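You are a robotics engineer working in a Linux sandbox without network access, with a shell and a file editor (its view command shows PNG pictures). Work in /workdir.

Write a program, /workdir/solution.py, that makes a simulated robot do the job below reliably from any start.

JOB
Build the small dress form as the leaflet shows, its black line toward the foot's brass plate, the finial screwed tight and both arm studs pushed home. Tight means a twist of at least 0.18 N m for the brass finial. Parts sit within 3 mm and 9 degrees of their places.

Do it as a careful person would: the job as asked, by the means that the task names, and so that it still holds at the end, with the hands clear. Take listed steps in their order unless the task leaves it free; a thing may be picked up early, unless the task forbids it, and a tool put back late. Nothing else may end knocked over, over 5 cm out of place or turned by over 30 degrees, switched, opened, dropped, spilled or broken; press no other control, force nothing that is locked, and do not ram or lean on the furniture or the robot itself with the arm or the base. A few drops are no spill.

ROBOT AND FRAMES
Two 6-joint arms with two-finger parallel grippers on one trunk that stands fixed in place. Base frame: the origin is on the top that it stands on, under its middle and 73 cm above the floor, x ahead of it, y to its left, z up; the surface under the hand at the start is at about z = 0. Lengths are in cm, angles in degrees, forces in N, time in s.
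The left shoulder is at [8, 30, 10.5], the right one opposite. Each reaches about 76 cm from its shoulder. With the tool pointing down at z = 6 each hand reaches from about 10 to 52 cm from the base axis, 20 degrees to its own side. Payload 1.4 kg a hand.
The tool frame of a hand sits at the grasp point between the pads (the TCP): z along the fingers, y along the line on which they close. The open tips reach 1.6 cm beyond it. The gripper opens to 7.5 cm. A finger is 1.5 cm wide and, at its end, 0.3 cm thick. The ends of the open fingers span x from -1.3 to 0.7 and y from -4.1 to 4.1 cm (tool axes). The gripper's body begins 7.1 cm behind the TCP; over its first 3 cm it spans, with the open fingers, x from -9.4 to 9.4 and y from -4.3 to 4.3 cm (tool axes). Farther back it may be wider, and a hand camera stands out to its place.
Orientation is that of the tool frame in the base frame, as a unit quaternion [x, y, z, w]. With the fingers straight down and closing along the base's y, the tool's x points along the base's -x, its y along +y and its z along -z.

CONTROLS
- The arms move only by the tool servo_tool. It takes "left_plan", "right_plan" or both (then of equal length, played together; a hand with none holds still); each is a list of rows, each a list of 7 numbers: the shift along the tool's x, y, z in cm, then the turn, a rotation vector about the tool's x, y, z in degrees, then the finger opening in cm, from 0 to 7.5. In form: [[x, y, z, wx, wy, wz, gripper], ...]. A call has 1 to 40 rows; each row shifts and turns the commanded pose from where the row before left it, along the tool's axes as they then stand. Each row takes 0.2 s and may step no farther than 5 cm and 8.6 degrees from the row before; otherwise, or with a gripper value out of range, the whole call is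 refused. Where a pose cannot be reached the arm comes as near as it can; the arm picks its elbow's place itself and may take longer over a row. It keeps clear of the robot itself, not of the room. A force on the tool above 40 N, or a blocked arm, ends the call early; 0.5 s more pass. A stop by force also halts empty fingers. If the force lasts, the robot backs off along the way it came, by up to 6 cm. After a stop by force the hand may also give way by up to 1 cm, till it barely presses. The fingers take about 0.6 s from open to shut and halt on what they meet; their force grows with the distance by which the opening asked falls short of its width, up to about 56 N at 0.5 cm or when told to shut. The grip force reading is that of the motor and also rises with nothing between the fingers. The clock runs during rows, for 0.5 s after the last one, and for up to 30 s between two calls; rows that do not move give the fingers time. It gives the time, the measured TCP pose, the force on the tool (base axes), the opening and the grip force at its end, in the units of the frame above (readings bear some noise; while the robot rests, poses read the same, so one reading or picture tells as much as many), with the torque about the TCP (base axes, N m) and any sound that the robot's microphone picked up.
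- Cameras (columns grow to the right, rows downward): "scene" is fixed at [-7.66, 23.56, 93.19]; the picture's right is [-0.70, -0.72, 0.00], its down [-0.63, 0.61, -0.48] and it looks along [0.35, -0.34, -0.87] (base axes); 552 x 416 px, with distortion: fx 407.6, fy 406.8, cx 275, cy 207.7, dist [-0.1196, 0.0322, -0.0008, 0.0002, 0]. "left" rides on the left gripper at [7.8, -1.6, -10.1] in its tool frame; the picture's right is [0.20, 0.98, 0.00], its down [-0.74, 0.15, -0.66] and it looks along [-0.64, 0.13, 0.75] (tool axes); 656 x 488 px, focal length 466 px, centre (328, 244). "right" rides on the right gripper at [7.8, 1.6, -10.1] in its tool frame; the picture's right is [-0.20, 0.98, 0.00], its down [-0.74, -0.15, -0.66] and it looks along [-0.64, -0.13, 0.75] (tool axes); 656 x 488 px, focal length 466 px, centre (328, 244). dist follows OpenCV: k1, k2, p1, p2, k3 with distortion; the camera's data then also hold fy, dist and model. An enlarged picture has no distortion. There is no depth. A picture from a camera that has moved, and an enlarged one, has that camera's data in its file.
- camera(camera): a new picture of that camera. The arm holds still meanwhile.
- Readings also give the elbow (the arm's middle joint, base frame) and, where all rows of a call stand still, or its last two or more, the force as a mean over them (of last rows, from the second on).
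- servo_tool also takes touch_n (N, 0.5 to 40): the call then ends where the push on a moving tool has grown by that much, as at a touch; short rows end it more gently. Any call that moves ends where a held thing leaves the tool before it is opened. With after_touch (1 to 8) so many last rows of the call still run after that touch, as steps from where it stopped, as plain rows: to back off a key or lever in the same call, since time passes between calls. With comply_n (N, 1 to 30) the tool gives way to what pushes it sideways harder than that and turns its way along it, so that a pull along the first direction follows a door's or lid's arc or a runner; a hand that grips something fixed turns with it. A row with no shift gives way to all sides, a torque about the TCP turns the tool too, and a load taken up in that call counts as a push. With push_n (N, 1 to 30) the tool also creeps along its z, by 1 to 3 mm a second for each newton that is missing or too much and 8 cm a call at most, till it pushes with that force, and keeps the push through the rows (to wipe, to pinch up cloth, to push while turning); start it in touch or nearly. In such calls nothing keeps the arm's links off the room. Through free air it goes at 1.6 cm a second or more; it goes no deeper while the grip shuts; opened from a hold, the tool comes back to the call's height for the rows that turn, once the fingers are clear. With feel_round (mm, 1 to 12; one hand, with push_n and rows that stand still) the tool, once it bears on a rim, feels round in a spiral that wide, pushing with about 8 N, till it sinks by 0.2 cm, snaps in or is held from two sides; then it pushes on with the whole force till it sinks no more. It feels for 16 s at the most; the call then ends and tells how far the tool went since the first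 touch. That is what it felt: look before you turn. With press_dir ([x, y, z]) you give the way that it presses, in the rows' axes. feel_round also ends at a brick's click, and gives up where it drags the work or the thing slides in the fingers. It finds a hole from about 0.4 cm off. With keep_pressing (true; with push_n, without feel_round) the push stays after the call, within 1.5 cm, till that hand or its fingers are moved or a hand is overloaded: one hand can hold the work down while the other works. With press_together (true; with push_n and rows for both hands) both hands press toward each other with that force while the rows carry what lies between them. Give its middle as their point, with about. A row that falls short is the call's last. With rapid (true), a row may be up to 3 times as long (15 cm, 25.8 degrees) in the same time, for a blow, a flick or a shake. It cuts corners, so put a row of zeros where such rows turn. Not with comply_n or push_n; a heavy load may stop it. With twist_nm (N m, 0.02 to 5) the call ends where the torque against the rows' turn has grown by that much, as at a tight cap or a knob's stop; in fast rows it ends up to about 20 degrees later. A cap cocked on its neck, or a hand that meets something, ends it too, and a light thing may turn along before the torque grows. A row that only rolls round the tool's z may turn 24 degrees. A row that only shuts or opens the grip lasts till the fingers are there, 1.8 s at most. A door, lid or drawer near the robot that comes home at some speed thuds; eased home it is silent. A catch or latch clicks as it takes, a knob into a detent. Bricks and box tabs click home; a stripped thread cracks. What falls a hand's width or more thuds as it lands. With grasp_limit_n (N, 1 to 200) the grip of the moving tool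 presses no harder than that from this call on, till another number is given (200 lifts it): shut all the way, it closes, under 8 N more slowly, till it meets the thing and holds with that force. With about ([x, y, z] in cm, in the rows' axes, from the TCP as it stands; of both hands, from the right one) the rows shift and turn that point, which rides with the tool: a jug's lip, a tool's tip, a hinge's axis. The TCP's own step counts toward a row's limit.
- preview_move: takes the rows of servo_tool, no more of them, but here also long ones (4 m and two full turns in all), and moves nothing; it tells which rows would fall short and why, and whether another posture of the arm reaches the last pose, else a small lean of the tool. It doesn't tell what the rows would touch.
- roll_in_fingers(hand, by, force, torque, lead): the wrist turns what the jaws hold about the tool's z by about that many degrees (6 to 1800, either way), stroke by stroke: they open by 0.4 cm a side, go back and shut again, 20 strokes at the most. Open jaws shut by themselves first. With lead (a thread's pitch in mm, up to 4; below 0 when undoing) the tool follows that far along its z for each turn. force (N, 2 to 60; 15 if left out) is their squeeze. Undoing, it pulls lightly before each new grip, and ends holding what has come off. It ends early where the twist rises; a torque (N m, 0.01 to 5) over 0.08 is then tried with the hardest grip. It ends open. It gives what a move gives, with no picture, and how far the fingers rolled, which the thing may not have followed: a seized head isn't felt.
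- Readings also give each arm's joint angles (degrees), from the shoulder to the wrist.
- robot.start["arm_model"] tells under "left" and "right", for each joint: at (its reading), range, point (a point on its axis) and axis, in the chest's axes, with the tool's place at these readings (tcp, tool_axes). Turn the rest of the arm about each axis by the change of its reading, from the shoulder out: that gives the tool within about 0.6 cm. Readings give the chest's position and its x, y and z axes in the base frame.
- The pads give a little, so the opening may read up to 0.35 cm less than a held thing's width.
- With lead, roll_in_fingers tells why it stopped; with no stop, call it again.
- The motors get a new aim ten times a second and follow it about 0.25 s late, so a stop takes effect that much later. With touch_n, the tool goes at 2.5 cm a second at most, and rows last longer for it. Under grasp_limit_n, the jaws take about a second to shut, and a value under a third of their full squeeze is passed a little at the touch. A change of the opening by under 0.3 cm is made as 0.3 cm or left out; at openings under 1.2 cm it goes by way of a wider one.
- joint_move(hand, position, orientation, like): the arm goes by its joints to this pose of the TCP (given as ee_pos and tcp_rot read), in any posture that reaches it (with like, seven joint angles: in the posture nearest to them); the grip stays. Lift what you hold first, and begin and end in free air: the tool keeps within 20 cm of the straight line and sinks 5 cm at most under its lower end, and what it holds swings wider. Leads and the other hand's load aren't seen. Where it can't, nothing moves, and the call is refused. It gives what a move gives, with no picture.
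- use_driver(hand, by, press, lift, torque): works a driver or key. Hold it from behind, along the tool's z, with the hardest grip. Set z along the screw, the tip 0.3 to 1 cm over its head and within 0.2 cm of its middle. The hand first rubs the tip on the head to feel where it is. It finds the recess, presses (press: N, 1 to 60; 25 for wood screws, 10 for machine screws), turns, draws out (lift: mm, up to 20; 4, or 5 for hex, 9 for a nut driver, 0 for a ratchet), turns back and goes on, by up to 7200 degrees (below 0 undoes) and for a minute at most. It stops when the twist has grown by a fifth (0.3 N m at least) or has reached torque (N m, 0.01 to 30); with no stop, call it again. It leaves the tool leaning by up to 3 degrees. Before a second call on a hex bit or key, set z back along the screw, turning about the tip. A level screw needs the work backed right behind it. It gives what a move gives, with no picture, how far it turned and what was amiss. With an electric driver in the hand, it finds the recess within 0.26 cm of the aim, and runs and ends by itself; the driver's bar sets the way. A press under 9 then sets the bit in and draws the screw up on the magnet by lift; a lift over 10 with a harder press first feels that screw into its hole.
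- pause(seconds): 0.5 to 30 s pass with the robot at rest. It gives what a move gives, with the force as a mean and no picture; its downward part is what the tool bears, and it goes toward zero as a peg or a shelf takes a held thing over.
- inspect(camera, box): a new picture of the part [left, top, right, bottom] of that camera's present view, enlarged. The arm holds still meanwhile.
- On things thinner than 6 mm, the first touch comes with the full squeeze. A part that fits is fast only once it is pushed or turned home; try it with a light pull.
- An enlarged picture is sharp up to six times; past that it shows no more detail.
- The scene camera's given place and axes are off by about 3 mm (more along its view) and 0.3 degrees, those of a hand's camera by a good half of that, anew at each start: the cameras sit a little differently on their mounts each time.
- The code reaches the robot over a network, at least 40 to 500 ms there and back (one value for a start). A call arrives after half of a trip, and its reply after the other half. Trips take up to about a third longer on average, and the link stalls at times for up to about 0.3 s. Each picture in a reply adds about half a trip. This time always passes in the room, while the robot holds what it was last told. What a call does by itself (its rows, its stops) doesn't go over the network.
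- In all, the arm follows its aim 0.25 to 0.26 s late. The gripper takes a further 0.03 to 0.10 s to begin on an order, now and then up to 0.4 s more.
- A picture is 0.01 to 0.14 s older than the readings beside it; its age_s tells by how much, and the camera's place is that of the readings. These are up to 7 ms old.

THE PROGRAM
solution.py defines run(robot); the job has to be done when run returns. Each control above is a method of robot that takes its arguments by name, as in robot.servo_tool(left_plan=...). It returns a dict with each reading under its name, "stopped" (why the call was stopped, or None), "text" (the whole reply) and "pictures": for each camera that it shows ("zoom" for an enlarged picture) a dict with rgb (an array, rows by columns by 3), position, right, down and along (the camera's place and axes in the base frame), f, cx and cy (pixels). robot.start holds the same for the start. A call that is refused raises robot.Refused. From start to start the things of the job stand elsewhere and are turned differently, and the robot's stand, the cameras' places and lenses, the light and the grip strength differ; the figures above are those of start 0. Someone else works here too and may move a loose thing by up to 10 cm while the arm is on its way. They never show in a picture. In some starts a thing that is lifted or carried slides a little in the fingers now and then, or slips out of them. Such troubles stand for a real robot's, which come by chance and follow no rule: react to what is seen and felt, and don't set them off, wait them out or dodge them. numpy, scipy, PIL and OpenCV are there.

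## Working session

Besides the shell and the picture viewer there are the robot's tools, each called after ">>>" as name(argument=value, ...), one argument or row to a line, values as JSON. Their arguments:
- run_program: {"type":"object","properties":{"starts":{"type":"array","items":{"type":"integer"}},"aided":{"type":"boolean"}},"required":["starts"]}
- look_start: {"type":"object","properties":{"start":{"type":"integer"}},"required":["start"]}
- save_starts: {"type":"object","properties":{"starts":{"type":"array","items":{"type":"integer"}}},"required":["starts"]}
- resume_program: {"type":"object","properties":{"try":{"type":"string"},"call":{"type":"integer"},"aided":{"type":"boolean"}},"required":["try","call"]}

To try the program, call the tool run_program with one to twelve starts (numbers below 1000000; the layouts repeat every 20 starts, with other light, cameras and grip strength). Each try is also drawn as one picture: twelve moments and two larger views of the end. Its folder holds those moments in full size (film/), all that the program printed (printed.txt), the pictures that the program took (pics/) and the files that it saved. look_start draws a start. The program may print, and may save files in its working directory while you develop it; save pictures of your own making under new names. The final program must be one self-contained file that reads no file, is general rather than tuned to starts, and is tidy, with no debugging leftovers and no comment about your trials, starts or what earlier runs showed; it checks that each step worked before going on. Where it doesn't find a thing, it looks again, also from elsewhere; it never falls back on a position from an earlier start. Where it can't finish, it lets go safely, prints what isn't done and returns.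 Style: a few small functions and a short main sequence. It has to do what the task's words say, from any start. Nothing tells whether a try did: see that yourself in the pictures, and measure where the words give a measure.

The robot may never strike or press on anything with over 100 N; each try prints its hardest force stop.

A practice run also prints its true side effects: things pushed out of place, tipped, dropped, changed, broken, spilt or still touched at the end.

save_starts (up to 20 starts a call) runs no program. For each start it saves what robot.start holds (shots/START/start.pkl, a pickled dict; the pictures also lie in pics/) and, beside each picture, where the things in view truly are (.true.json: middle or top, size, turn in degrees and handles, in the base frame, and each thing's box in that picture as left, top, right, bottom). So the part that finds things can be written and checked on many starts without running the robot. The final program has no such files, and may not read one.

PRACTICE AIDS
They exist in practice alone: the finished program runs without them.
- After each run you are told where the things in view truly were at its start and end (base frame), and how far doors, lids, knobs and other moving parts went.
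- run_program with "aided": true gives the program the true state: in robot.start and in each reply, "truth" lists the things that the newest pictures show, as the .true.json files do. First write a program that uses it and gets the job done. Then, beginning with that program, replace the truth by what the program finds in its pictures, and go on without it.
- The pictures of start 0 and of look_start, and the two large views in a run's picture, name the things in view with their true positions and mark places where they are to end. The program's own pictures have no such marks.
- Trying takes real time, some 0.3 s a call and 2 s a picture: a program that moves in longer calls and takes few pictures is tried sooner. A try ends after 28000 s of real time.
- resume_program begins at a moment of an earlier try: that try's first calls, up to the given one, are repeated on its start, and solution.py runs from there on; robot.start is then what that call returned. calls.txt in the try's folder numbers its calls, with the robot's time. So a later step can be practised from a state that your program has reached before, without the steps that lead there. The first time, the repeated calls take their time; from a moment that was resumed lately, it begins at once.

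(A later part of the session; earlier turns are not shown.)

```bash
cd /workdir && cat src/survey.py src/hand.py
```

```text
# ---------------------------------------------------------------- looking round

STANDING = ("foot", "holder", *LOOSE)


def clear_in(view, points):
    """Whether a view shows the table all round each point."""
    around = points[:, None] + [(x, y, 0) for x in (-3, 0, 3) for y in (-3, 0, 3)]
    return view.shows(around.reshape(-1, 3)).reshape(-1, 9).all(1)


class Search:
    """Looks for things, each given with what rides on it; meanwhile the arms keep off the places not yet seen."""

    def __init__(self, cell, groups, likely=TABLE_CELLS, tipped=()):
        self.cell, self.groups, self.seen, self.unseen = cell, groups, [], likely
        self.kinds = [*((name, 0) for name in STANDING), *tipped]
        self.meshes = {**MESHES, **{name: joined(group) for name, group in groups.items()}}

    @property
    def missing(self):
        return [name for name in self.groups if name not in self.cell.places]

    def forget(self, names):
        for member in [member for name in names for member in self.groups[name]]:
            self.cell.places.pop(member, None)

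    def enter(self, view, names, seen):
        """Add a view's sightings to those so far, and give each thing the best one that no other has claimed."""
        places = self.cell.places
        self.forget(names)
        for name, found in sightings(view, places, self.meshes, self.kinds):
            if found.score > 0.48 and unit(view.eye - found.pose[:3, 3])[2] > 0.42:
                seen.append((name, found))
                dev_log("seen", name, found.score, found.pose[:3, 3], quiet=True)  #dev
        for name, found in sorted(seen, key=lambda item: -item[1].score):
            if name in names and name not in places and free_space(places, middle_of(name, found.pose) * [1, 1, 0]) > 0.5:
                places.update({member: settled(name, found.pose) @ at for member, at in self.groups[name].items()})

    def cross_off(self, done):
        self.unseen = self.unseen[~done & (free_space(self.cell.places, self.unseen) > 1)]
        roomy = (free_space(self.cell.places, self.unseen) > 4) & (free_space({}, self.unseen) > 12)
        tops = np.where(roomy & any("column" in self.groups[name] for name in self.missing), 26, 3)
        for arm in self.cell.arms:
            arm.hazards = np.c_[self.unseen[:, :2], tops] if self.missing else []

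    def from_above(self):
        shown = self.cell.scene.shows(self.unseen)
        if shown.any():
            self.enter(self.cell.overview(self.unseen[shown]), self.groups, self.seen)
        self.cross_off(clear_in(self.cell.scene, self.unseen))

    def from_above_again(self, rounds=3):
        for _ in range(rounds):
            if self.missing:
                for arm in self.cell.arms:
                    stand_aside(arm, self.cell.scene.eye, self.unseen[~self.cell.scene.shows(self.unseen)])
                self.from_above()

    def from_hands(self, looks=24):
        for look in range(looks):
            if not self.missing:
                return
            arm = self.cell.arms[look // 2 % 2]
            rest(arm.other)
            tools = viewpoints(arm)
            covered = in_frame(arm, tools, self.unseen, steep=0.55)
            if not covered.any():
                self.unseen = self.unseen if look % 4 else TABLE_CELLS
                continue
            among = cdist(self.unseen, [place[:3, 3] for place in self.cell.places.values()]).min(1)
            best = (covered @ (np.exp(-among / 15) / (1 + 4 * self.cell.scene.shows(self.unseen)))).argmax()
            arm.travel(tools[best])
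            arm.jaws(7.5)
            self.enter(arm.look(), self.missing, [])
            dev_log("hand search", arm.hand, len(self.unseen), covered[best].sum(), self.missing, quiet=True)  #dev
            self.cross_off(covered[best])


def survey(cell):
    """Find everything and calibrate both arms."""
    if "leaflet" not in cell.places:
        leaflet = find_leaflet(cell.scene)
        if leaflet.score < 0.5:
            raise Trouble("cannot find the leaflet")
        cell.places["leaflet"] = leaflet.pose
    hunt = Search(cell, {name: {name: np.eye(4), **(RACKED if name == "holder" else {})} for name in STANDING})
    hunt.from_above()
    for arm in cell.arms:
        if arm.mount is None and arm.width > 7:
            arm.anchor()
            rise(arm)
    hunt.from_above_again()
    dev_log("missing", hunt.missing, quiet=True)  #dev
    for arm in cell.arms:
        if arm.doubt:
            rest(arm.other)
            calibrate(arm)
    hunt.from_hands()
    if hunt.missing:
        raise Trouble("cannot find: " + ", ".join(hunt.missing))
    corners = [place[:2, 3] for place in cell.places.values()] + [base[:2] for base in BASE.values()]
    cell.top = cv2.convexHull(np.array(corners, "f4"))


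def company(places, name):
    """The things that sit together with this one on the holder or the foot, each as it sits on the first."""
    group = [name]
    for carrier, members in (("holder", RACKED), ("foot", (*SEATS, *STUDS))):
        if carrier in places:
            offsets = {other: (places[other] - places[carrier])[:3, 3] for other in members if other in places}
            riders = [other for other, (x, y, z) in offsets.items()
                      if np.hypot(x, y) < 5.8 and z > (0.6 if other == "column" else 3.2)]
            group = [carrier, *riders] if name in (carrier, *riders) else group
    return {member: inv(places[group[0]]) @ places[member] for member in group}


def find_again(cell, name):
    """Look for a thing that has left its place, nearby first."""
    group = company(cell.places, name)
    name, before = next(iter(group)), {member: cell.places[member] for member in group}
    tipped = [(name, pitch) for pitch in PITCHES[name] if 0 < pitch < 180 + (name in cell.fallen)]
    try:
        for radius, looks in ((16, 4), (200, 20)):
            near = TABLE_CELLS[cdist(TABLE_CELLS[:, :2], [before[name][:2, 3]])[:, 0] < radius]
            for arm in cell.arms:
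                stand_aside(arm, cell.scene.eye, near)
            hunt = Search(cell, {name: group}, near, tipped)
            hunt.forget([name])
            hunt.from_above()
            hunt.from_hands(looks)
            if not hunt.missing:
                if pitch_of(cell.places[name]) > 45:
                    cell.fallen.add(name)
                dev_log("found again", name, cell.places[name][:3, 3], pitch_of(cell.places[name]))  #dev
                return
        raise Trouble(f"cannot find the {name}")
    finally:
        cell.places.update({**before, **cell.places})
        for arm in cell.arms:
            arm.hazards = []


# ---------------------------------------------------------------- taking and setting down

WEIGHTS = {"foot": 11.5, "column": 3.0, "hip": 0.8, "finial": 0.8}
NEAR = (0.8, 0.8, 0.2, 0.6, 0.6, 4)
IN_HAND = (0.5, 0.5, 0.3, 1.5, 1.5, 1.5)
Grip = namedtuple("Grip", "arm grasp opening cost")


class Lost(Trouble):
    """A thing is not where it was believed to be."""

    def __init__(self, name):
        super().__init__(f"the {name} is not where it was")
        self.name = name


def up(height):
    return pose(np.multiply.outer(height, [0, 0, 1]))


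def backed(tool, distance=6.0):
    return tool @ up(-distance)


def nearby(view, place, turns=(0,), depths=(0, -0.8, 0.8)):
    """Guesses round a pose: nearer, farther and turned."""
    ray = (place[:3, 3] - view.eye) / np.linalg.norm(place[:3, 3] - view.eye)
    return [nudge(place, place[:3, 3], np.r_[depth * ray * [1, 1, 0], 0, 0, by]) for depth in depths for by in turns]


def locate(arm, name, spread=NEAR, elsewhere=()):
    """Measure a thing's place with the hand's camera, together with what it sits on or carries."""
    view, group = arm.look(), company(arm.places, name)
    name = next(iter(group))
    before, rigid = arm.places[name], {name: np.eye(4)} if name == "foot" else group
    turns = (0,) if name in ROUND and pitch_of(before) < 45 else (0, -8, 8, -16, 16, -24, -32)[:7 if name == "foot" else 3]
    found = max((fit([view], joined(rigid), nearby(view, guess, turns), 2, spread, rigid) for guess in (before, *elsewhere)),
                key=lambda found: found.score)
    dev_fit(view, name, found, joined(rigid), rigid)  #dev
    dev_log("locate", NF[0], name, found.score, found.seen, found.pose[:3, 3] - before[:3, 3], rotvec(found.pose @ inv(before)), quiet=True)  #dev
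    if found.seen > 0.1 or not arm.held:
        if found.score + 0.1 * (name in DIM_EDGED) < 0.45:
            raise Lost(name)
        level = pose(found.pose[:3, 3], rot(2, rotvec(found.pose @ inv(before))[2]) @ before[:3, :3])
        arm.places.update({member: level @ at for member, at in group.items()})
    return view


def check_hold(arm):
    """Measure how the load sits in the fingers."""
    if arm.width < 0.5:
        raise Lost(arm.held)
    view = arm.look()
    tool = arm.tool_at(view.q)
    found = fit([view], MESHES[arm.held], nearby(view, tool @ arm.hold, depths=(0, -0.4, 0.4)), 1, IN_HAND, (arm.held,))
    dev_fit(view, arm.held, found)  #dev
    dev_log("hold", NF[0], arm.held, found.score, found.seen, arm.width, found.pose[:3, 3] - (tool @ arm.hold)[:3, 3], rotvec(found.pose @ inv(tool @ arm.hold)), quiet=True)  #dev
    if found.score > 0.4:
        arm.hold = inv(tool) @ found.pose


def look_down_at(arm, name, tool):
    """Locate a thing from higher up than a flat grip would see it."""
    heading, point = np.degrees(np.arctan2(tool[1, 2], tool[0, 2])), arm.places[name][:3, 3] + [0, 0, 2]
    tools = np.array([backed(tool_pose(point, heading + by, tilt), distance)
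                      for tilt in (40, 30, 20) for distance in (8, 11, 14) for by in (0, 15, -15)])
    for tool in tools[arm.fits(tools, room=1.5)][:1]:
        arm.travel(tool)
        locate(arm, name)


def close_on(grip, name):
    arm = grip.arm
    rest(arm.other)
    arm.jaws(grip.opening)
    if name == "column":
        look_down_at(arm, name, arm.places[name] @ grip.grasp)
    arm.travel(backed(arm.places[name] @ grip.grasp))
    locate(arm, name)
    tool = arm.places[name] @ grip.grasp
    arm.settle(backed(tool, 3), backed(tool, 1.5), 0.35)
    arm.settle(backed(tool, 1.5), tool, 0.18)
    dev_log("at", (inv(tool) @ arm.tool)[:3, 3], rotvec(inv(tool) @ arm.tool), arm.bias, quiet=True)  #dev
    shut_on(arm, name)
    arm.hold[1, 3] = inv(grip.grasp)[1, 3]


def shut_on(arm, name):
    arm.jaws(0)
    dev_log("shut", name, arm.width, quiet=True)  #dev
    arm.held, arm.hold, arm.weight = name, inv(arm.tool) @ arm.places.pop(name), WEIGHTS.get(name, 0.3)
    arm.force[2] = -arm.weight


def pin_holder(arm, keep_off):
    """Press the holder to the table with shut fingertips, if that can be done clear of the other hand's poses."""
    x, y, heading, tilt = RANDOM.uniform((-4, -5, 0, -25), (4, 5, 360, 48), (4000, 4)).T
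    tools = arm.places["holder"] @ backed(tool_pose(np.c_[x, y, np.full(len(x), 0.8)], heading, tilt), 1.6)
    costs = strain(arm, up(np.array([1, 5])) @ tools[:, None], 0, ()) + np.abs(tilt) / 50
    good = np.flatnonzero(costs < np.inf)
    for tool in keep_off:
        apart = arm.apart(arm.joints(tools[good])[0], arm.other.joints(tool)[0], 0)
        costs[good] += np.where(apart > 2, 6 / apart.clip(1, 8), np.inf)
    dev_log("pin", costs.min(), (costs < np.inf).sum(), quiet=True)  #dev
    if costs.min() < np.inf:
        tool = tools[costs.argmin()]
        arm.jaws(0)
        arm.travel(up(5) @ tool)
        arm.go((up(1) @ tool, 0, 4))
        arm.trim()
        arm.go((tool, 0, 3), (tool, (0, 0, -8), 6))


def unpin(arm):
    if arm.force[2] < 0:
        arm.go((arm.aim, 0, 5), (up(5) @ arm.aim, 0, 5))
        rest(arm)


def holder_stays(arm, name, stages):
    """Draw a part out of the holder in stages, each of legs, a direction and a least gain; go back if the holder follows."""
    along, way_back = inv(arm.tool) @ arm.places["holder"], []
    for legs, direction, least in stages:
        way_back.insert(0, (arm.aim, 0, 5))
        arm.go(*legs)
        try:
            locate(arm, "holder", IN_HAND, between(arm.places["holder"], arm.tool @ along, [0.5, 1]))
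            drawn = (arm.tool @ arm.hold - arm.places["holder"] @ RACKED[name])[:3, 3] @ direction
        except Lost:
            drawn = 0.0
        dev_log("drawn", drawn, arm.places["holder"][:3, 3], quiet=True)  #dev
        if drawn < least:
            arm.go(*way_back)
            return False
    return True


def draw_out(grip, name):
    """Ease a part out of the light holder; if that comes along, grip farther out and pin it with the other hand."""
    arm, length = grip.arm, 2.0 if name == "column" else 1.6
    racked, empty = company(arm.places, name)[name], 0
    for attempt in range(8):
        close_on(grip._replace(grasp=up(0.35 if attempt % 3 else 0.15) @ grip.grasp), name)
        empty += arm.width < 0.5
        if empty == 3:
            raise Lost(name)
        seat = arm.places["holder"] @ RACKED[name]
        axis = arm.places["holder"][:3, :3] @ RACKED[name][:3, 2].round()
        pivot = seat[:3, 3] + axis
        level = nudge(arm.aim, pivot, np.r_[0, 0, 0, np.degrees(np.cross(seat[:3, 2], axis))])
        free = pose((length + 1.3) * axis) @ level
        rocks = (2, 3, 4.5)[attempt % 3] * np.array([(0, 0), (1, 0), (0, 1), (-1, 0), (0, -1), (0, 0)]) @ seat[:3, :2].T
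        first = [(nudge(level, pivot, np.r_[0.28 * k * axis, rock]), (0, 0, -1), 3) for k, rock in enumerate(rocks)]
        stages = (first, axis, 0.3), ([(free, 0, 8)], axis, length - 0.2), ([(up(1.8) @ free, 0, 5)], (0, 0, 1), 0.6)
        if attempt and arm.width > 0.5:
            pin_holder(arm.other, [level, free])
        if arm.width > 0.5 and holder_stays(arm, name, stages[:2 if name == "column" else 3]):
            return unpin(arm.other)
        arm.places["holder"] = seat @ inv(RACKED[name])
        let_go(arm, grip.opening, arm.places["holder"] @ racked)
        unpin(arm.other)
        arm.go((backed(arm.aim), 0, 5))
    raise Trouble(f"the {name} does not come out of the holder")


def take(grip, name):
    arm = grip.arm
    if "holder" in company(arm.places, name):
        draw_out(grip, name)
    else:
        close_on(grip, name)
    arm.go((up(1) @ arm.aim, 0, 4), (up(3.5 if name == "column" else 6) @ arm.aim, 0, 5))
    check_hold(arm)


def let_go(arm, opening, place):
    arm.go((arm.aim, (0, 0, -arm.weight), 2))
    arm.jaws(opening)
    arm.places[arm.held] = place
    arm.force[2] += arm.weight
    arm.held, arm.weight = None, 0.0


def unrolled(name, grasp):
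    """The grasp for setting down: a stud's is turned about its axis until the fingers open level."""
    roll = np.degrees(np.arctan(grasp[0, 1] / grasp[1, 1])) if name in STUDS else 0
    return pose(rotation=rot(2, roll)) @ grasp


def set_down(grip, place):
    arm, name = grip.arm, grip.arm.held
    arm.hold = inv(unrolled(name, inv(arm.hold)))
    tool = place @ inv(arm.hold)
    arm.travel(up(6) @ tool)
    arm.go((up(1.5) @ tool, 0, 4))
    arm.trim()
    arm.go((tool, 0, 4), (up(-0.1) @ tool, (0, 0, -arm.weight - 1), 3))
    let_go(arm, arm.width + 0.7, settled(name, arm.tool @ arm.hold))
    arm.jaws(grip.opening)
    arm.go((backed(tool), 0, 5))
    locate(arm, name)


def outlook(arm, name, point, awkward, keep_off=(), cut_off=()):
    """The cost and posture of the best place for a hand's camera to see a point on a thing.

    awkward rates the directions of sight; keep_off holds tool poses that the other arm is going to take,
    cut_off postures to which there is no way."""
    azimuth, dip, roll, distance = RANDOM.uniform((0, 10, 0, 20), (360, 60, 360, 44), (8000, 4)).T
    sights = rot(2, azimuth) @ rot(1, 90 + dip)
    cameras = pose(point - sights[:, :, 2] * distance[:, None], sights @ rot(2, roll) @ rot(0, -14))
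    q, reach = arm.joints(cameras @ inv(arm.mount))
    cost = awkward(sights[:, :, 2]) + np.abs(dip - 32) / 20 + distance / 12 + np.abs(q - arm.posture).max(1) / 200
    for posture in cut_off:
        cost[np.abs(q - posture)[:, :3].max(1) < 25] = np.inf
    good = np.flatnonzero((reach > 8) & (cost < 10))
    good = good[arm.room(q[good], 7.5, alone=True) > 3]
    for tool in keep_off:
        good = good[arm.apart(q[good], arm.other.joints(tool)[0], 7.5) > 7]
    for k in good[np.argsort(cost[good])]:
        if not behind_things(arm.places, cameras[k, :3, 3], point[None], company(arm.places, name))[0]:
            return cost[k], q[k]
    return np.inf, None


def vantage(arms, *wish):
    """Take the hand with the best outlook there; returns its arm, or None if neither has one."""
    cut_off = []
    while len(cut_off) < 4:
        cost, q, arm = min(((*outlook(arm, *wish, cut_off=cut_off), arm) for arm in arms), key=lambda option: option[0])
        dev_log("NO vantage" if q is None else "vantage", arm.hand, wish[0], cost, q, quiet=True)  #dev
        if q is None:
            break
        if arm.other in arms:
            rest(arm.other)
        with suppress(OutOfReach):
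            arm.travel(arm.tool_at(q))
            arm.jaws(7.5)
            return arm
        cut_off.append(q)


def watching(worker, mouth, tools):
    """The wish to see a mouth on the form across the line of sight of the hand that works there in these poses."""
    point = apply(mouth, [0, 0, 1])[0]
    along = unit(point - (tools[0] @ worker.mount)[:3, 3])
    return "foot", point, lambda sights: 3 * np.abs(sights @ along) + 6 * (sights @ mouth[:3, 2]).clip(0), tools


def find_line(cell, name):
    """Look at a slice's long side until it is clear where its black line is; returns whether it is."""
    for _ in range(4):
        place = cell.places[name]
        arm = vantage(cell.arms, name, place[:3, 3] + [0, 0, 1], lambda sights: 14 * (1 - np.abs(sights @ place[:3, 1]))**2)
        if not arm:
            break
        view = locate(arm, name)
        place = cell.places[name]
        turned = place @ pose([0, 2 * BLOCKS[name][0][1], 0], rot(2, 180))
        front_shows = apply(inv(place), view.eye)[0, 1] < 0
        vote = line_vote(view, name, place) if front_shows else -line_vote(view, name, turned)
        dev_log("line", name, front_shows, vote, OPT[-1:] and OPT[-1][0][0], quiet=vote > 0)  #dev
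        if vote > 0:
            return True
        if vote < 0:
            cell.places[name] = turned
    return False


def triangulate(views, places, point, least=0.36, through=()):
    """How some things have moved together, from several views, each trusted across its line of sight to a point."""
    mesh, guess = joined({name: pose(-point) @ place for name, place in places.items()}), pose(point)
    stiffness, pull = np.diag(1 / np.square(IN_HAND)), np.zeros(6)
    for whole in views:
        view = copy(whole)
        view.blocked = lambda eye, points, skip: whole.blocked(eye, points, skip) | (cdist(points, [point])[:, 0] > 8)
        found = fit([view], mesh, nearby(view, guess, depths=(0, -0.7, 0.7)), 1.6, IN_HAND, (*places, *through))
        step = np.r_[found.pose[:3, 3] - point, rotvec(found.pose)]
        dev_fit(view, next(iter(places)), found, mesh, (*places, *through))  #dev
        dev_log("  tri", NF[0], next(iter(places)), found.score, found.seen, step, quiet=True)  #dev
        if found.score > least:
            along = np.outer(*[unit(point - view.eye)] * 2)
            trust = block_diag((np.eye(3) - along) / 0.05**2 + along / 0.5**2, (np.eye(3) - along) / 2**2 + along / 0.6**2)
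            stiffness, pull = stiffness + trust, pull + trust @ step
    if not pull.any():
        raise Lost(next(iter(places)))
    return nudge(np.eye(4), point, np.linalg.solve(stiffness, pull))


def stack(places):
    """The column with what is on it, or the bare foot."""
    return {name: places[name] for name in list(company(places, "foot"))[1:] or ["foot"]}


def tie(view, places):
    """Correct a view's camera by where it shows things whose places are trusted."""
    point = next(iter(places.values()))[:3, 3]
    view.camera = pose(point - apply(triangulate([view], places, point), point)[0]) @ view.camera


def both_views(arm):
    """Views through both hands' cameras, tied together by the load, whose hold is measured anew."""
    if arm.width < 0.5:
        raise Lost(arm.held)
    own, other, load = arm.look(), arm.other.look(), arm.tool @ arm.hold
    load = triangulate([own], {arm.held: load}, load[:3, 3]) @ load
    arm.hold = inv(arm.tool) @ load
    with suppress(Lost):
        tie(other, {arm.held: load})
    return own, other


def line_up(arm, mouth):
    """Where a mouth on the form really is."""
    return triangulate(both_views(arm), stack(arm.places), mouth[:3, 3], 0.32) @ mouth
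```

```bash
cd /workdir && cat src/plan.py src/job.py
```

```text
# ---------------------------------------------------------------- choosing grips and spots

GRIP_HEIGHTS = {"foot": 3.4, "stem": 2.6, "finial": 2.4, "hip": 2.2, "bust": 2.1, "rib": 2.2, "hem plate": 1.72,
                "neck plate": 1.72}
PIN = 1.6
# A stud as it lies: the origin under its head, x along its pin and z up.
LYING = pose([0, 0, PIN], np.array([[0, 0, -1], [0, -1, 0], [-1, 0, 0]]))


def grasp_of(name, heading, tilt, lean=0, behind=0.0, height=None):
    """A tool pose in a thing's frame, with the pads across its middle or some way behind that."""
    height = height or GRIP_HEIGHTS.get(name, 1.9) + (BLOCKS[name][0][3] + 1) * abs(np.sin(np.radians(lean)))
    back = rot(2, heading)[:, 0] * (behind + np.sin(np.radians(tilt)))
    return tool_pose([0, BLOCKS[name][0][1], height] - back, heading, tilt, lean)


def stud_grasp(heading, tilt):
    """A grasp of a lying stud's head with the fingers kept behind its underside."""
    tool = tool_pose([0, 0, 0], heading, tilt)
    outline = apply(tool, np.vstack([np.linspace((0.63, 0, 1.5), (0.74, 0, -1.35)),
                                     np.linspace((-0.45, 0, 1.5), (-2.72, 0, -1.35))]))
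    height = -apply(tool, [0.1, 0, 1.5])[0, 2] - 0.1 - 0.6 * np.cos(np.radians(tilt))
    ahead = outline[outline[:, 2] + height < 1.3, 0].max()
    return LYING @ pose([-ahead - 0.3, 0, height]) @ tool


def stud_grips(arm, heading, tilt, cost):
    """A grasp of a stud, rolled more or less about its axis."""
    return [Grip(arm, pose(rotation=rot(2, roll)) @ stud_grasp(heading, tilt), 4.5, cost + abs(roll) / 100)
            for roll in range(-45, 46, 15)]


def headings_of(name):
    return range(0, 360, 30 if name in ROUND else 180 if name in SLICES else 90)


def opening_for(name):
    return 6.0 if name == "foot" else min(2 * BLOCKS[name][0][3] + 2.5, 7.5)


def table_grips(cell, name):
    pitch = pitch_of(settled(name, cell.places[name]))
    if pitch > PITCHES[name][0] + 45:
        frame = inv(resting(name, (0, 0, 0), 0, pitch))
        return [Grip(arm, frame @ grasp_of(name, heading, tilt, height=height), opening_for(name) + 0.5, 1)
                for arm in cell.arms for heading in (0, 180)
                for tilt, height in ((0, 1.9), (20, 1.8), (35, 1.7), (46, 1.65), (-25, 1.8))]
    if name in STUDS:
        return [grip for arm in cell.arms for slant in ((0, 56), (0, 45), (0, 30), (0, 12), (180, -22), (180, -5), (180, 12))
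                for grip in stud_grips(arm, *slant, 1)]
    slants = [(tilt, 0) for tilt in (0, 20, 40, -25)]
    if name in (*LINED, "finial"):
        slants += [(tilt, lean) for tilt in (0, 35) for lean in (-8, 8)]
    return [Grip(arm, grasp_of(name, heading, tilt, lean), opening_for(name), 1 + abs(tilt) / 100 + abs(lean) / 6)
            for arm in cell.arms for heading in headings_of(name) for tilt, lean in slants]


def strain(arm, tools, opening, skip, least=0.3):
    """How awkward each row of tool poses is; infinite where one is out of reach or meets something."""
    q, reach = arm.joints(tools)
    reach, room = reach.min(1), np.zeros(len(tools))
    good = reach > 4
    if good.any():
        room[good] = arm.room(q[good].reshape(-1, 6), opening, skip, low=True, alone=True).reshape(good.sum(), -1).min(1)
    return np.where(room > least, (1 - reach / 15).clip(0) + (1 - reach / 90) / 10 + (1 - room / 1.5).clip(0), np.inf)


def grip_cost(grip, name, places):
    tools = places @ grip.grasp
    stages = np.stack([tools, backed(tools, 3), backed(tools), up(6) @ tools], 1)
    tips = apply(tools, [(0, -grip.opening / 2, 1.5), (0, grip.opening / 2, 1.5)])[..., 2].min(-1)
    return np.where(tips > 0, grip.cost, np.inf) + strain(grip.arm, stages, grip.opening, (name,))


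def putting_cost(grip, name, places):
    return grip_cost(grip._replace(grasp=unrolled(name, grip.grasp)), name, places)


def taking_costs(cell, name, places):
    return np.min([grip_cost(grip, name, places) for grip in table_grips(cell, name)], 0)


def taking_cost(cell, name):
    return taking_costs(cell, name, cell.places[name][None])[0]


def on_top(cell, points, margin=3):
    """Whether points lie well inside the part of the table that the things themselves stood on."""
    return np.array([cv2.pointPolygonTest(cell.top, tuple(point[:2]), True) > margin for point in points])


def free_spots(cell, name, pitch, count=250):
    spots = np.c_[RANDOM.uniform((12, -50), (50, 50), (4000, 2)), np.zeros(4000)]
    spots = spots[on_top(cell, spots, 9 if name in STUDS else 3)]
    spots = spots[free_space(cell.places, spots, (name,)) > max(BLOCKS[name][0][2], 2.5) + 1.5][:count]
    return resting(name, spots, RANDOM.uniform(0, 360, len(spots)), pitch)


def next_move(cell, name, spots, ends):
    """The grip and spot that begin the easiest way over the table to a spot with a low end cost.

    The first spot is where the thing stands; None means that it had best stay there."""
    grips = table_grips(cell, name)
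    costs = np.array([np.r_[grip_cost(grip, name, spots[:1]), putting_cost(grip, name, spots[1:])] for grip in grips]) / 2
    remaining = ends
    for _ in range(4):
        onward = (costs + remaining)[:, 1:]
        remaining = np.minimum(ends, (costs + onward.min(1, keepdims=True)).min(0))
    if np.isinf(remaining[0]):
        raise Trouble(f"no way to take the {name}")
    best = (costs[:, 0] + onward.min(1)).argmin()
    dev_log("move", name, grips[best].arm.hand, grips[best].cost, remaining[0], ends[0], spots[1 + onward[best].argmin()][:2, 3], quiet=True)  #dev
    return (grips[best], spots[1 + onward[best].argmin()]) if remaining[0] < ends[0] else None


def best_drag(cell, name):
    """The easiest way to slide a thing to where it can be taken: its cost, the arm, its pose and the shift."""
    place, (_, _, length, _, _, _, _), top = cell.places[name], BLOCKS[name][0], BLOCKS[name][-1][6]
    shifts = np.array([far * rot(2, way)[:, 0] for far in (5, 9, 13, 18) for way in range(0, 360, 15)])
    path = place[:3, 3] + shifts[:, None] * np.linspace(0, 1, 10)[:, None]
    clear = free_space(cell.places, path, (name,))
    shifts = shifts[(clear.min(1) > min(clear[0, 0] - 0.2, length + 0.5)) & on_top(cell, path[:, -1])]
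    best = np.inf, None, None, None
    if len(shifts):
        ends = taking_costs(cell, name, pose(shifts) @ place) + np.linalg.norm(shifts, axis=1) / 40
        heading, tilt = np.mgrid[0:360:15, -30:51:10].reshape(2, -1)
        tools = backed(tool_pose(place[:3, 3] + [0, 0, top - 0.2], heading, tilt), 1.6)
        for shift, end in zip(shifts[ends.argsort()[:6]], np.sort(ends)):
            for arm in cell.arms:
                stages = np.stack([backed(tools), tools, pose(shift / 2) @ tools, pose(shift) @ backed(tools, 0.1)], 1)
                costs = end + strain(arm, stages, 0, (name,)) + np.abs(tilt) / 60
                best = min(best, (costs.min(), arm, tools[costs.argmin()], shift), key=lambda option: option[0])
    return best


def drag(cell, name):
    """Slide a thing out of an awkward corner with shut fingertips in its hole; returns whether that was done."""
    upright_with_hole = name in LOOSE[:-1] and pitch_of(cell.places[name]) < 45
    awkward = taking_cost(cell, name) if upright_with_hole else 0
    cost, arm, tool, shift = best_drag(cell, name) if awkward > 2.6 else (np.inf,) * 4
    if not cost < awkward + 0.5:
        return False
    dev_log("drag", name, arm.hand, awkward, cost, shift, quiet=True)  #dev
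    before = cell.places[name]
    rest(arm.other)
    arm.jaws(0)
    arm.travel(backed(tool))
    locate(arm, name)
    tool = pose((cell.places[name] - before)[:3, 3]) @ tool
    arm.settle(backed(tool, 3), up(0.7) @ tool, 0.18)
    arm.go((tool, 0, 3), (tool, (0, 0, -3), 3), (pose(shift) @ tool, (0, 0, -3), 24))
    cell.places[name] = pose((arm.tool - tool)[:3, 3] * [1, 1, 0]) @ cell.places[name]
    arm.go((up(1) @ arm.aim, 0, 5), (up(1) @ backed(arm.aim, 5), 0, 5))
    locate(arm, name)
    return True


def bring(cell, name, end_cost, targets=()):
    """Hand a thing over the table until its place has a low end cost."""
    for _ in range(7):
        place = cell.places[name]
        spots = np.array([place, *targets, *free_spots(cell, name, pitch_of(settled(name, place)))])
        ends = end_cost(spots)
        if ends[0] < ends.min() + 1:
            return
        if not drag(cell, name):
            move = next_move(cell, name, spots, ends)
            if move is None:
                return
            take(move[0], name)
            set_down(*move)
    raise Trouble(f"the {name} does not get to a good place")


def look_over(cell, name):
    """See from close by, across its axis, which way up a fallen thing has come to rest."""
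    place = cell.places[name]
    arm = vantage(cell.arms, name, middle_of(name, place), lambda sights: 4 * np.abs(sights @ place[:3, 2]))
    if arm:
        view = arm.look()
        fits = [identify(view, name, MESHES[name], middle_of(name, place), pitch) for pitch in PITCHES[name]]
        found = max(fits, key=lambda found: found.score)
        dev_fit(view, name, found)  #dev
        dev_log("look over", NF[0], name, np.array([f.score for f in fits]), truly(cell, name) if RAW else "", quiet=True)  #dev
        if found.score < 0.4:
            raise Lost(name)
        cell.places[name] = settled(name, found.pose)
    return pitch_of(cell.places[name])


def stand_up(cell, name):
    """Turn a fallen thing over, most of a quarter turn at a time; it tips the rest of the way by itself."""
    for _ in range(5):
        pitch = look_over(cell, name)
        if pitch < PITCHES[name][0] + 45:
            return cell.fallen.discard(name)
        if name in LINED:
            break
        leaning = [spot for by in (68, 78) for spot in free_spots(cell, name, pitch - by, 300)]
        bring(cell, name, lambda spots: np.where(pitch_of(spots) < pitch - 60, pitch_of(spots) / 30, np.inf), leaning)
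    raise Trouble(f"the {name} has fallen over and cannot be stood up")


# ---------------------------------------------------------------- fitting parts together

SWUNG = ("hem plate", "hip", "waist")
SWING = up(1.2) @ pose(rotation=rot(1, -11)) @ up(-1.2)


def mate(arm, mouth, inward, side, lean=(10, 9), begin=(0.5, 0.4), play=0.0, push=3.5, shove=2.0):
    """Start a square peg in its slot: lean one corner in, slide it into the slot's corner and straighten.

    inward is 1 when the arm holds the peg and -1 when it holds the slot; play is how far the other part gives."""
    corner = inward * np.array(side)
    leaning = np.multiply(lean, [-side[1], side[0]])

    def leg(slide, share, height, down, across=(0, 0), twist=0.0, rows=3):
        tool = mouth @ pose([*(slide * corner), height], turn([*(share * leaning), twist])) @ inv(arm.hold)
        force = mouth[:3, :3] @ [*(shove * corner * across), -push * down]
        return tool, np.r_[force, np.cross(tool[:3, :3] @ arm.hold[:3, 3], force) / 100], rows

    near, far = -np.array(begin), play + 0.3
    arm.settle(leg(near, 1, 2 - inward / 2, 0)[0], leg(near, 1, 1.15 - 0.55 * inward, 0)[0])
    for legs in ([leg(near, 1, 0, 0, rows=5), leg(near, 1, 0, 1, rows=2)],
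                 [leg(far, 1, -0.1, 1, (0.7, 0.7), rows=8)],
                 [leg(far, 1, -0.2, 1, (1, 0), 3), leg(far, 1, -0.3, 1, (0, 1), -3), leg(far, 1, -0.3, 1, (0.4, 0.4))],
                 [leg(play, 0.4, -0.4, 1, (0.3, 0.3), 2), leg(play / 2, 0, -0.7, 1, twist=-2), leg(0, 0, -1.4, 1)]):
        arm.go(*legs)
        dev_log("  mate", (inv(mouth) @ arm.tool @ arm.hold)[:3, 3], rotvec(inv(mouth) @ arm.tool @ arm.hold), quiet=True)  #dev
    return -(inv(mouth) @ arm.tool @ arm.hold)[2, 3]


def corners_in_reach(arm, mouth, grasp):
    """The corners toward which the arm can lean a part over a mouth, easiest first, with its poses and room to spare."""
    sides = np.array([(1, 1), (-1, -1), (1, -1), (-1, 1)])
    leaning = mouth @ pose([0, 0, 1], turn(11 * np.c_[-sides[:, 1], sides[:, 0], np.zeros(4)])) @ grasp
    reach = arm.joints(leaning)[1]
    order = np.argsort(-reach)[:max((reach > 6).sum(), 1)]
    return sides[order], [mouth @ up(2) @ grasp, *leaning[order]], reach.max()


def join(arm, mouth, inward, **how):
    """Line the load up with a thing's mouth and start it there, trying each corner in turn."""
    hover = mouth @ up(2 - inward / 2) @ inv(arm.hold)
    rest(arm.other)
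    arm.travel(up(1.5) @ hover)
    sides, tools, _ = corners_in_reach(arm, mouth, inv(arm.hold))
    dev_log("join", arm.hand, arm.held, sides.tolist(), _, quiet=True)  #dev
    vantage([arm.other], *watching(arm, mouth, tools))
    for attempt in range(10):
        arm.go((hover, 0, 5))
        found = line_up(arm, mouth)
        started = mate(arm, found, inward, sides[attempt % len(sides)], **how) > 0.7
        if arm.held == "neck plate":
            found = line_up(arm, mouth)
            started = (found - arm.tool @ arm.hold)[2, 3] > 0.27
            dev_log("plate depth", (found - arm.tool @ arm.hold)[2, 3], quiet=True)  #dev
        if started:
            dev_log("joined", arm.held, attempt, quiet=True)  #dev
            return found
    raise Trouble(f"the {arm.held} does not go on")


def swing_back(arm):
    """Let the threaded part pivot in a light grip, so that the gripper's body will pass beside the column."""
    arm.jaws(0, 10)
    arm.go((arm.aim @ SWING, 0, 8))
    arm.hold = inv(SWING) @ arm.hold


def lower(arm, seat, push=3.0):
    """Slide the load down to its seat, rocking it where it binds."""
    before = np.inf
    for attempt in range(12):
        height = (arm.tool @ arm.hold - seat)[2, 3]
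        dev_log("  lower", (inv(seat) @ arm.tool @ arm.hold)[:3, 3], rotvec(inv(seat) @ arm.tool @ arm.hold), quiet=True)  #dev
        if height < 0.7 and before <= 4:
            return
        goal, rock = max(height - 4, 0), 2.5 * (height > before - 0.5)
        ways = [(rock, 0, 0), (0, rock, rock), (-rock, 0, 0), (0, -rock, -rock)] * bool(rock) + [(0, 0, 0)]
        force = (0, 0, -push if goal == 0 else -1)
        arm.go(*[(seat @ pose([0, 0, goal], turn(way)) @ inv(arm.hold), force, 3 if rock else 8) for way in ways])
        before = height
    raise Trouble(f"the {arm.held} does not slide down to its seat")


def symmetries(name):
    step = 360 if name in (*LINED, *STUDS) else 15 if name in ROUND else 180
    return pose(rotation=rot(2, np.arange(0, 360, step)))


def build_grips(cell, name, foot, thorough=True):
    """The grips with which an arm can put a part on the form; thorough also asks how well the other arm could watch."""
    if name == "column":
        slants = [(tilt, 0, height) for tilt, height in ((58, 4.6), (58, 7), (66, 6.5), (66, 9), (76, 9), (76, 12))]
        stages, opening = [1.4, 3.4, 9], 4.5
    else:
        slants = [(55, 0, 3.3) if name == "stem" else (45, 0.15 if "plate" in name else 0.3, None)]
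        stages, opening = [SEATS[name], (SEATS[name] + 26) / 2, 26, 29.5], opening_for(name)
    grips, mouth = [], foot @ up(3.38 if name == "column" else 25.4)
    for arm in cell.arms:
        for rank, (tilt, behind, height) in enumerate(slants):
            grasps = np.array([grasp_of(name, heading, tilt, 0, behind, height) for heading in headings_of(name)])
            tools = foot @ up(np.array(stages)) @ grasps[:, None]
            if name in SWUNG:
                tools[:, :2] = tools[:, :2] @ SWING
            costs = strain(arm, np.concatenate([tools, backed(tools[:, :1], 4)], 1), opening, ("foot", *SEATS))
            if name in ROUND:
                costs[costs.argsort()[1:]] = np.inf
            for grasp, cost in zip(grasps[costs < np.inf], costs[costs < np.inf]):
                _, leaning, spare = corners_in_reach(arm, mouth, grasp)
                watched = outlook(arm.other, *watching(arm, mouth, leaning))[0] if thorough else 0
                cost += max(1 - spare / 20, 0) + np.clip(watched - 4, 0, 6) / 2
                grips.append(Grip(arm, grasp, opening, 2 * cost + rank / 2))
    return grips


def fetch(cell, name, grips=None):
    """Take a part with a grip for building, after handing it over the table to where that is possible."""
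    for arm in cell.arms:
        if arm.held == name:
            return arm
    turns, grips = symmetries(name), grips or build_grips(cell, name, cell.places["foot"])
    if not grips:
        raise Trouble(f"no arm can put the {name} on the form")

    def costs(spots):
        places = (spots[:, None] @ turns).reshape(-1, 4, 4)
        return np.array([grip_cost(grip, name, places).reshape(len(spots), -1) for grip in grips])

    for _ in range(2):
        sure = name not in LINED or find_line(cell, name)
        bring(cell, name, lambda spots: costs(spots).min((0, 2)))
        if sure:
            break
    else:
        raise Trouble(f"cannot make out the black line of the {name}")
    here = costs(cell.places[name][None])[:, 0]
    grip, by = np.unravel_index(here.argmin(), here.shape)
    cell.places[name] = cell.places[name] @ turns[by]
    take(grips[grip], name)
    checkpoint(cell, "took " + name)  #dev
    return grips[grip].arm


def seat_load(arm, seat, opening):
    """Lower the load to its seat and let go; take hold again if the camera shows it hanging above."""
    name, place = arm.held, arm.places["foot"] @ up(SEATS[arm.held])
    for _ in range(3):
        lower(arm, seat)
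        let_go(arm, opening, place)
        arm.go((backed(arm.aim, 4), 0, 5))
        view = arm.look()
        found = fit([view], MESHES[name], [seat], 1.5, (0.25, 0.25, 0.6, 1.5, 1.5, 3), (name,))
        dev_fit(view, name, found)  #dev
        dev_log("seated", NF[0], name, found.score, (found.pose - seat)[:3, 3], quiet=True)  #dev
        if found.score < 0.45 or (found.pose - seat)[2, 3] < 0.8:
            return
        arm.go((backed(arm.aim, -4), 0, 5))
        arm.places[name] = found.pose
        shut_on(arm, name)
    raise Trouble(f"the {name} does not stay on its seat")


def set_column(cell):
    if "column" in company(cell.places, "foot"):
        return
    arm = fetch(cell, "column")
    mouth = join(arm, cell.places["foot"] @ up(3.38), 1)
    seat_load(arm, pose(mouth[:3, 3], rot(2, heading_of(mouth))) @ up(SEATS["column"] - 3.38), 4.5)


def thread(cell, name):
    if name in company(cell.places, "foot"):
        return
    arm, foot = fetch(cell, name), cell.places["foot"]
    begin = (0.35, 0.3) if name in ROUND else (0.3, 0.12)
    mouth = join(arm, foot @ up(25.4), -1, lean=(9, 7), begin=begin, play=1.2, push=3, shove=1.2)
    seat = pose([*foot[:2, 3], mouth[2, 3] - 25.4 + SEATS[name]], foot[:3, :3])
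    rest(arm.other)
    if name in SWUNG:
        lower(arm, up(21 - SEATS[name]) @ seat, 0)
        swing_back(arm)
    seat_load(arm, seat, opening_for(name))
```

```bash
cd /workdir && cat src/stud.py
```

```text
# ---------------------------------------------------------------- the finial

TIGHT = 0.26
BEARING = (0, 0, -6)


def orbit_of(arm, place):
    """Grasps of the finial all round its axis, as far as the arm gets in one clockwise sweep."""
    radial = np.degrees(np.arctan2(*(place[:3, 3] - BASE[arm.hand])[1::-1])) - heading_of(place)
    grasps = np.array([grasp_of("finial", radial + by, 62, behind=-0.7, height=1.9) for by in range(70, -71, -5)])
    good = arm.fits(place @ grasps, spare=12, opening=5.5, skip=tuple(SEATS), alone=True)
    runs = np.split(np.arange(len(good)), np.flatnonzero(np.diff(good)) + 1)
    return grasps[max(runs, key=lambda run: good[run].sum())] if good.any() else grasps[:0]


def start_finial(cell):
    """Set the finial on the column's thread and give it the first turn."""
    arm, top = fetch(cell, "finial"), cell.places["foot"] @ up(26.8)

    def at(tip, height, by):
        return pose(tip[:3, 3], top[:3, :3]) @ pose([0, 0, height], rot(2, by)) @ inv(arm.hold)

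    def sight():
        tip = line_up(arm, top)
        dev_log("finial on", (arm.tool @ arm.hold - tip)[:3, 3], quiet=True)  #dev
        return tip, (arm.tool @ arm.hold - tip)[:3, 3]

    turns = np.arange(50, -61, -5)
    turns = turns[arm.joints(at(top, 1.4, turns))[1] > 8]
    rest(arm.other)
    arm.travel(at(top, 2.5, 0))
    vantage([arm.other], *watching(arm, top, at(top, 0, [turns[0], 0, turns[-1]])))
    for attempt in range(12):
        arm.go((at(top, 1, turns[0]), 0, 5))
        tip, aside = sight()[0], 0.12 * (attempt > 1) * rot(2, 137 * attempt)[:, 0]
        for _ in range(3):
            aim = pose(aside) @ tip
            arm.settle(at(aim, 1.2, turns[0]), at(aim, 0.3, turns[0]), 0.08)
            tip, miss = sight()
            if np.hypot(*(miss - aside)[:2]) < 0.1:
                break
        arm.go((at(aim, -0.3, turns[0]), 0, 4), (at(aim, -0.5, turns[0]), (0, 0, -2.5), 4))
        if sight()[1][2] < -0.15:
            arm.go(*[(at(aim, -0.5, by), (0, 0, -3.5), 2) for by in turns])
            if sight()[1][2] < -0.38:
                let_go(arm, 5.5, top @ up(-0.6))
                return arm.go((backed(arm.aim, 3), 0, 4))
        arm.go((up(1.5) @ arm.aim, 0, 4))
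    raise Trouble("the finial does not take the thread")


def go_to_finial(cell):
    """Bring the better placed hand round the finial, to the end of its sweep; returns the arm and the sweep's grasps."""
    finial = cell.places["finial"]
    arm = max(cell.arms, key=lambda arm: len(orbit_of(arm, finial)))
    grasps = orbit_of(arm, finial)
    rest(arm.other)
    arm.jaws(5.5)
    arm.travel(up(2) @ finial @ backed(grasps[len(grasps) // 2], 2))
    arm.go(*[(finial @ grasp, 0, 1) for grasp in grasps[len(grasps) // 2:]])
    return arm, grasps


def sweep_back(arm, finial, grasps):
    """Go back round the finial with open fingers; returns its place as seen from both ends of the sweep."""
    first = arm.look()
    arm.go(*[(finial @ grasp, 0, 1) for grasp in grasps[::-1]])
    moved = triangulate([first, arm.look()], {"finial": finial}, finial[:3, 3])
    return pose((moved @ finial)[:3, 3], finial[:3, :3])


def screw_in(cell, arm, axis, grasps):
    """One clockwise stroke, bearing down to keep the foot still; at each halt, the twist beyond the free thread's."""
    arm.settle(up(0.5) @ axis @ grasps[0], axis @ grasps[0], 0.3)
    arm.jaws(0)
    arm.go((arm.aim, BEARING, 3))
    at, gain = 0, 0
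    while at < len(grasps) - 1:
        part = axis @ grasps[at + 1:at + (3 if gain > 0.1 else 7)]
        arm.go(*[(tool, BEARING, 1) for tool in part], (part[-1], BEARING, 3))
        at, twist = at + len(part), arm.reply[arm.hand + "_moment"][2]
        gain = twist - np.median([free for near, free in cell.twists[:36] if abs(near - at) < 5] or 0.1)
        cell.twists.append((at, twist))
        yield gain


def tighten_finial(cell):
    """Screw the finial down until the twist is well above what is asked, or so high that the whole foot turns."""
    arm, grasps = go_to_finial(cell)
    axis, front = cell.places["finial"], -cell.places["foot"][:3, 1]
    watch = "foot", apply(cell.places["foot"], [0, -2, 2])[0], lambda sights: 2 + 2 * sights @ front
    watcher = vantage([arm.other], *watch, axis @ grasps[::3])

    def foot_heading():
        if watcher:
            locate(watcher, "foot")
        return heading_of(cell.places["foot"])

    heading, gains, tight = foot_heading(), [0, 0], False
    for _ in range(700 // len(grasps)):
        axis = sweep_back(arm, axis, grasps)
        n = len(gains)  #dev
        for gain in screw_in(cell, arm, axis, grasps):
            gains.append(gain)
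            steady = np.mean(gains[-3:])
            tight = steady > TIGHT or gain > TIGHT + 0.09 or steady > 0.15 and wrap(foot_heading() - heading) < -5
            if tight:
                break
        dev_log("stroke", axis[:3, 3], np.array(gains[n:]), cell.twists[-1][1], arm.width, truly(cell, "foot") if RAW and (tight or gain > 0.1) else "", quiet=True)  #dev
        arm.go((nudge(arm.aim, axis[:3, 3], np.array([0, 0, 0, 0, 0, 4.0 * tight])), 0, 3))
        arm.jaws(5.5)
        if tight:
            foot_heading()
            cell.places["finial"] = cell.places["foot"] @ up(SEATS["finial"])
            return arm.go((backed(arm.aim, 3), 0, 4))
    raise Trouble("the finial does not come tight")


# ---------------------------------------------------------------- the arm studs

STUD_LEAN = 12
SPINS = np.arange(-60, 61, 10)
# Ways to work a stud in: down, aside and lean.
WIGGLE = [(0, 0, (0, -6)), (0, 0, (5, -2)), (0, 0, (-5, -2)), (-0.4, 0, (0, -2)), (0, 0.5, (0, -2)),
          (0, -0.5, (0, -2)), (0, 0, (0, -2))]
PRESSERS = np.array([pose([0, 0, PIN + 0.25 + abs(slant) / 100], rot(2, roll) @ rot(1, 180 - slant)) @ pose([-0.1, 0, -1.55])
                     for roll in range(0, 360, 6) for slant in range(-24, 25, 4)])


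def stud_holes(cell):
    """Each stud's hole; the first is on the left arm's side."""
    return dict(zip(STUDS[::-1], sorted(cell.places["shoulder"] @ STUD_HOLES, key=lambda hole: -hole[1, 3])))


def spin_costs(arm, hole, grasp):
    """How awkward it is to start a stud with a grasp, for each turn of the hand about the hole's axis."""
    leaning = hole @ pose([(0, 0, -1.6), (0, 0, -1), (0, 0, 3), (-2.5, 0, 3)], rot(1, [-6, STUD_LEAN, 0, 0]))
    tools = leaning @ (pose(rotation=rot(2, SPINS)) @ grasp)[:, None]
    return 2 * strain(arm, tools, 3.5, ("shoulder", "bust", "neck", *STUDS)) + np.abs(SPINS) / 200


def starting_grips(cell, hole):
    return [grip for arm in cell.arms for tilt in (56, 45, 32)
            for grip in stud_grips(arm, 0, tilt, spin_costs(arm, hole, stud_grasp(0, tilt)).min())]


def bare_hole(views, hole, least=0.8):
    """Where the views that face a stud hole show it; None if they show no hole."""
    views = [view for view in views if unit(view.eye - hole[:3, 3]) @ hole[:3, 2] > 0.4]
    with suppress(Lost):
        return pose((triangulate(views, {"hole": hole}, hole[:3, 3], least, (*SEATS, *STUDS)) @ hole)[:3, 3], hole[:3, :3])


def sight_hole(arm, hole):
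    """Look past the stud in the hand at its hole."""
    tool = hole @ up(2.5) @ inv(arm.hold)
    arm.go((pose(2.5 * (tool @ arm.mount)[:3, 1]) @ tool, 0, 6))
    views = both_views(arm)
    with suppress(Lost):
        hole = pose((triangulate(views, stack(arm.places), hole[:3, 3]) @ hole)[:3, 3], hole[:3, :3])
    seen = bare_hole(views[:1], hole, 0.68)
    return hole if seen is None else seen


def start_stud(cell, name, hole):
    """Get a stud far enough into its hole to stay: lean it, slide it down over the hole and work it in."""
    arm = fetch(cell, name, starting_grips(cell, hole))
    arm.hold = arm.hold @ pose(rotation=rot(2, -SPINS[spin_costs(arm, hole, inv(arm.hold)).argmin()]))

    def leg(height, down=0.0, side=0.0, lean=(0, 0), push=0.0, rows=4):
        return mouth @ pose([down, side, height], turn([*lean, 0])) @ inv(arm.hold), -push * mouth[:3, 2], rows

    def caught():
        heights = []
        for down in (1, -1):
            arm.go(leg(-1.3, down, 0, (0, -2), 1.5, 7))
            heights.append((arm.tool @ arm.hold - mouth)[2, 3])
        arm.go(leg(-1.3, 0, 0, (0, -2), 1.5))
        miss = (inv(line_up(arm, hole)) @ arm.tool @ arm.hold)[:3, 3]
        dev_log("caught", np.array(heights), miss, true_studs(cell), quiet=True)  #dev
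        return np.ptp(heights) < 0.22 and abs(np.mean(heights) - 0.05) < 0.4 and np.hypot(*miss[:2]) < 0.5

    mouth = hole
    rest(arm.other)
    arm.travel(leg(3, -2)[0])
    vantage([arm.other], *watching(arm, hole, [leg(3, -2)[0], leg(-1.8)[0], leg(1, lean=(0, STUD_LEAN))[0]]))
    for aside in (0, 0, 0.2, -0.2, 0, 0.4, -0.4, 0):
        mouth, leaning = sight_hole(arm, hole) @ pose([0, aside, 0]), (0, STUD_LEAN)
        arm.settle(leg(1.5, -0.5, 0, leaning)[0], leg(0.6, -0.5, 0, leaning)[0])
        dev_log("hole", (inv(hole) @ mouth)[:3, 3], true_studs(cell), quiet=True)  #dev
        mouth = mouth @ up(-(inv(hole) @ mouth)[2, 3])
        arm.go(leg(-1, -0.5, 0, leaning, 1, 7), leg(-1.1, 0.8, 0, leaning, 1.5, 9),
               leg(-1.3, 0.4, 0, (3, 6), 1.5), leg(-1.5, 0.1, 0, (-3, 0), 2))
        wiggle = [leg(-1.8, *way, 3) for way in WIGGLE]
        arm.go(*wiggle)
        dev_log("stud pushed", (inv(mouth) @ arm.tool @ arm.hold)[:3, 3], true_studs(cell), quiet=True)  #dev
        if caught() or caught():
            arm.go(*wiggle, leg(-1.3, -0.1, 0, (0, -2), 0.5))
            arm.go((arm.tool, 0, 3))
            let_go(arm, 3.5, hole @ up(-0.4))
            return arm.go((pose(3.5 * hole[:3, 2]) @ arm.aim, 0, 6))
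        arm.go(leg(2, rows=6))
    raise Trouble(f"{name} does not go into its hole")


def best_presser(arm, hole):
    """The grip in line with a hole under which the arm's joints bend least when it presses."""
    tools = hole @ up(np.array([-2.6, 3.6])) @ PRESSERS[:, None]
    q, reach = arm.joints(tools)
    good = np.flatnonzero(reach.min(1) > 6)
    moved = forward(arm.hand, q[good, :1] + 0.01 * np.eye(7, 6, -1)) @ [0, 0, 1.6, 1]
    levers = (moved[:, 1:] - moved[:, :1]) @ hole[:, 2] / np.radians(0.01)
    costs = (levers**2 / arm.GAINS).sum(1) / 10 + (1 - reach[good].min(1) / 15).clip(0)
    for k in np.argsort(costs)[:10]:
        if strain(arm, tools[good[k], None], 3.6, ("shoulder", "bust", *STUDS))[0] < np.inf:
            return Grip(arm, PRESSERS[good[k]], 3.6, costs[k])
    return Grip(arm, None, 0, np.inf)


def sight_stud(arm, name, stud, hole):
    """Where a stud sits in its hole, or with no name where one would sit if it were sunk flush."""
    view, face = arm.look(), stud @ up(PIN + 0.25)
    bare = bare_hole([view], hole if name else face)
    if bare is None and name:
        moved = triangulate([view], {name: stud}, face[:3, 3], 0, SEATS)
        return pose((moved @ face - face)[:3, 3]) @ stud
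    if name:
        arm.places[name] = settled(name, hole @ up(4))
        raise Lost(name)
    return stud if bare is None else bare @ up(-PIN - 0.25)


def face_hole(arm, hole, name):
    """Bring a hand before the stud in a hole, or shut before the bare hole; returns its poses at the touch and at the end."""
    home, grip = hole @ up(-PIN if name else -PIN - 0.25), best_presser(arm, hole)
    if grip.grasp is None:
        raise Trouble(f"the {arm.hand} hand cannot press on the form's side")
    stud = arm.places.get(name, home)
    arm.jaws(grip.opening if name else 0)
    arm.travel(hole @ up(3.6) @ grip.grasp)
    for distance in (3, 2):
        arm.go((stud @ up(distance) @ grip.grasp, 0, 4))
        stud = sight_stud(arm, name, stud, hole)
    arm.settle(stud @ up(1.7) @ grip.grasp, stud @ up(0 if name else 0.6) @ grip.grasp)
    return stud @ grip.grasp, stud @ up((inv(stud) @ home)[2, 3]) @ grip.grasp


def press_studs(cell, force):
    """Squeeze the form between both hands, which pushes the studs in it home."""
    holes = list(stud_holes(cell).values())
    names = [name if name in company(cell.places, "foot") else None for name in stud_holes(cell)]
    rest(cell.right)
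    hands = [(arm, hole[:3, 2], *face_hole(arm, hole, name)) for arm, hole, name in zip(cell.arms, holes, names)]
    for arm in cell.arms:
        arm.jaws(0)
    for step, share in enumerate((*np.linspace(0, 1, 11), *np.linspace(0.87, 0, 8))):
        for arm, outward, touch, home in hands[::(-1)**step]:
            arm.go((between(touch, home, [min(step / 6, 1)])[0], -force * share * outward, 3))
        dev_log("press", share, [((arm.tool - home)[:3, 3] @ holes[0][:3, :3], round(arm.reply[arm.hand + "_contact_force"] @ outward)) for arm, outward, touch, home in hands], quiet=True)  #dev
    for arm, name in zip(cell.arms, names):
        if name:
            arm.jaws(3.6)
    for arm, outward, _, home in hands:
        arm.go((pose(5 * outward) @ home, 0, 6))


def crown(places):
    """The dark and the brass part on top of the form."""
    return {name: places[name] for name in ("neck plate", "finial")}


def stands_out(cell, name):
    """How far a stud is from home, as seen from the form's front or back."""
    home = stud_holes(cell)[name] @ up(-PIN)
    arm = vantage(cell.arms, "foot", home[:3, 3] + [0, 0, 2], lambda sights: 9 * np.abs(sights @ home[:3, 2] + 0.1))
    if not arm:
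        raise Trouble(f"no place to look at {name} from")
    view = arm.look()
    tie(view, crown(cell.places))
    spread = (*(0.08 + 0.8 * np.abs(home[:3, 2])), 2, 2, 2)
    found = fit([view], MESHES[name], [home @ up(0.4)], 1.2, spread, (name,))
    dev_fit(view, name, found)  #dev
    dev_log("stands out", NF[0], name, found.score, (inv(home) @ found.pose)[:3, 3], true_studs(cell), quiet=True)  #dev
    if found.score < 0.35:
        raise Trouble(f"cannot see how far {name} is in")
    return (inv(home) @ found.pose)[2, 3]


def fit_stud(cell, name):
    hole = stud_holes(cell)[name]
    if name not in company(cell.places, "foot"):
        start_stud(cell, name, hole)
    for force in (29, 34, 37):
        press_studs(cell, force)
        left = stands_out(cell, name)
        cell.places[name] = hole @ up(min(left, 1.2) * (left > 0.4) - PIN)
        if left <= 0.4:
            return
    raise Trouble(f"{name} does not go home")
```

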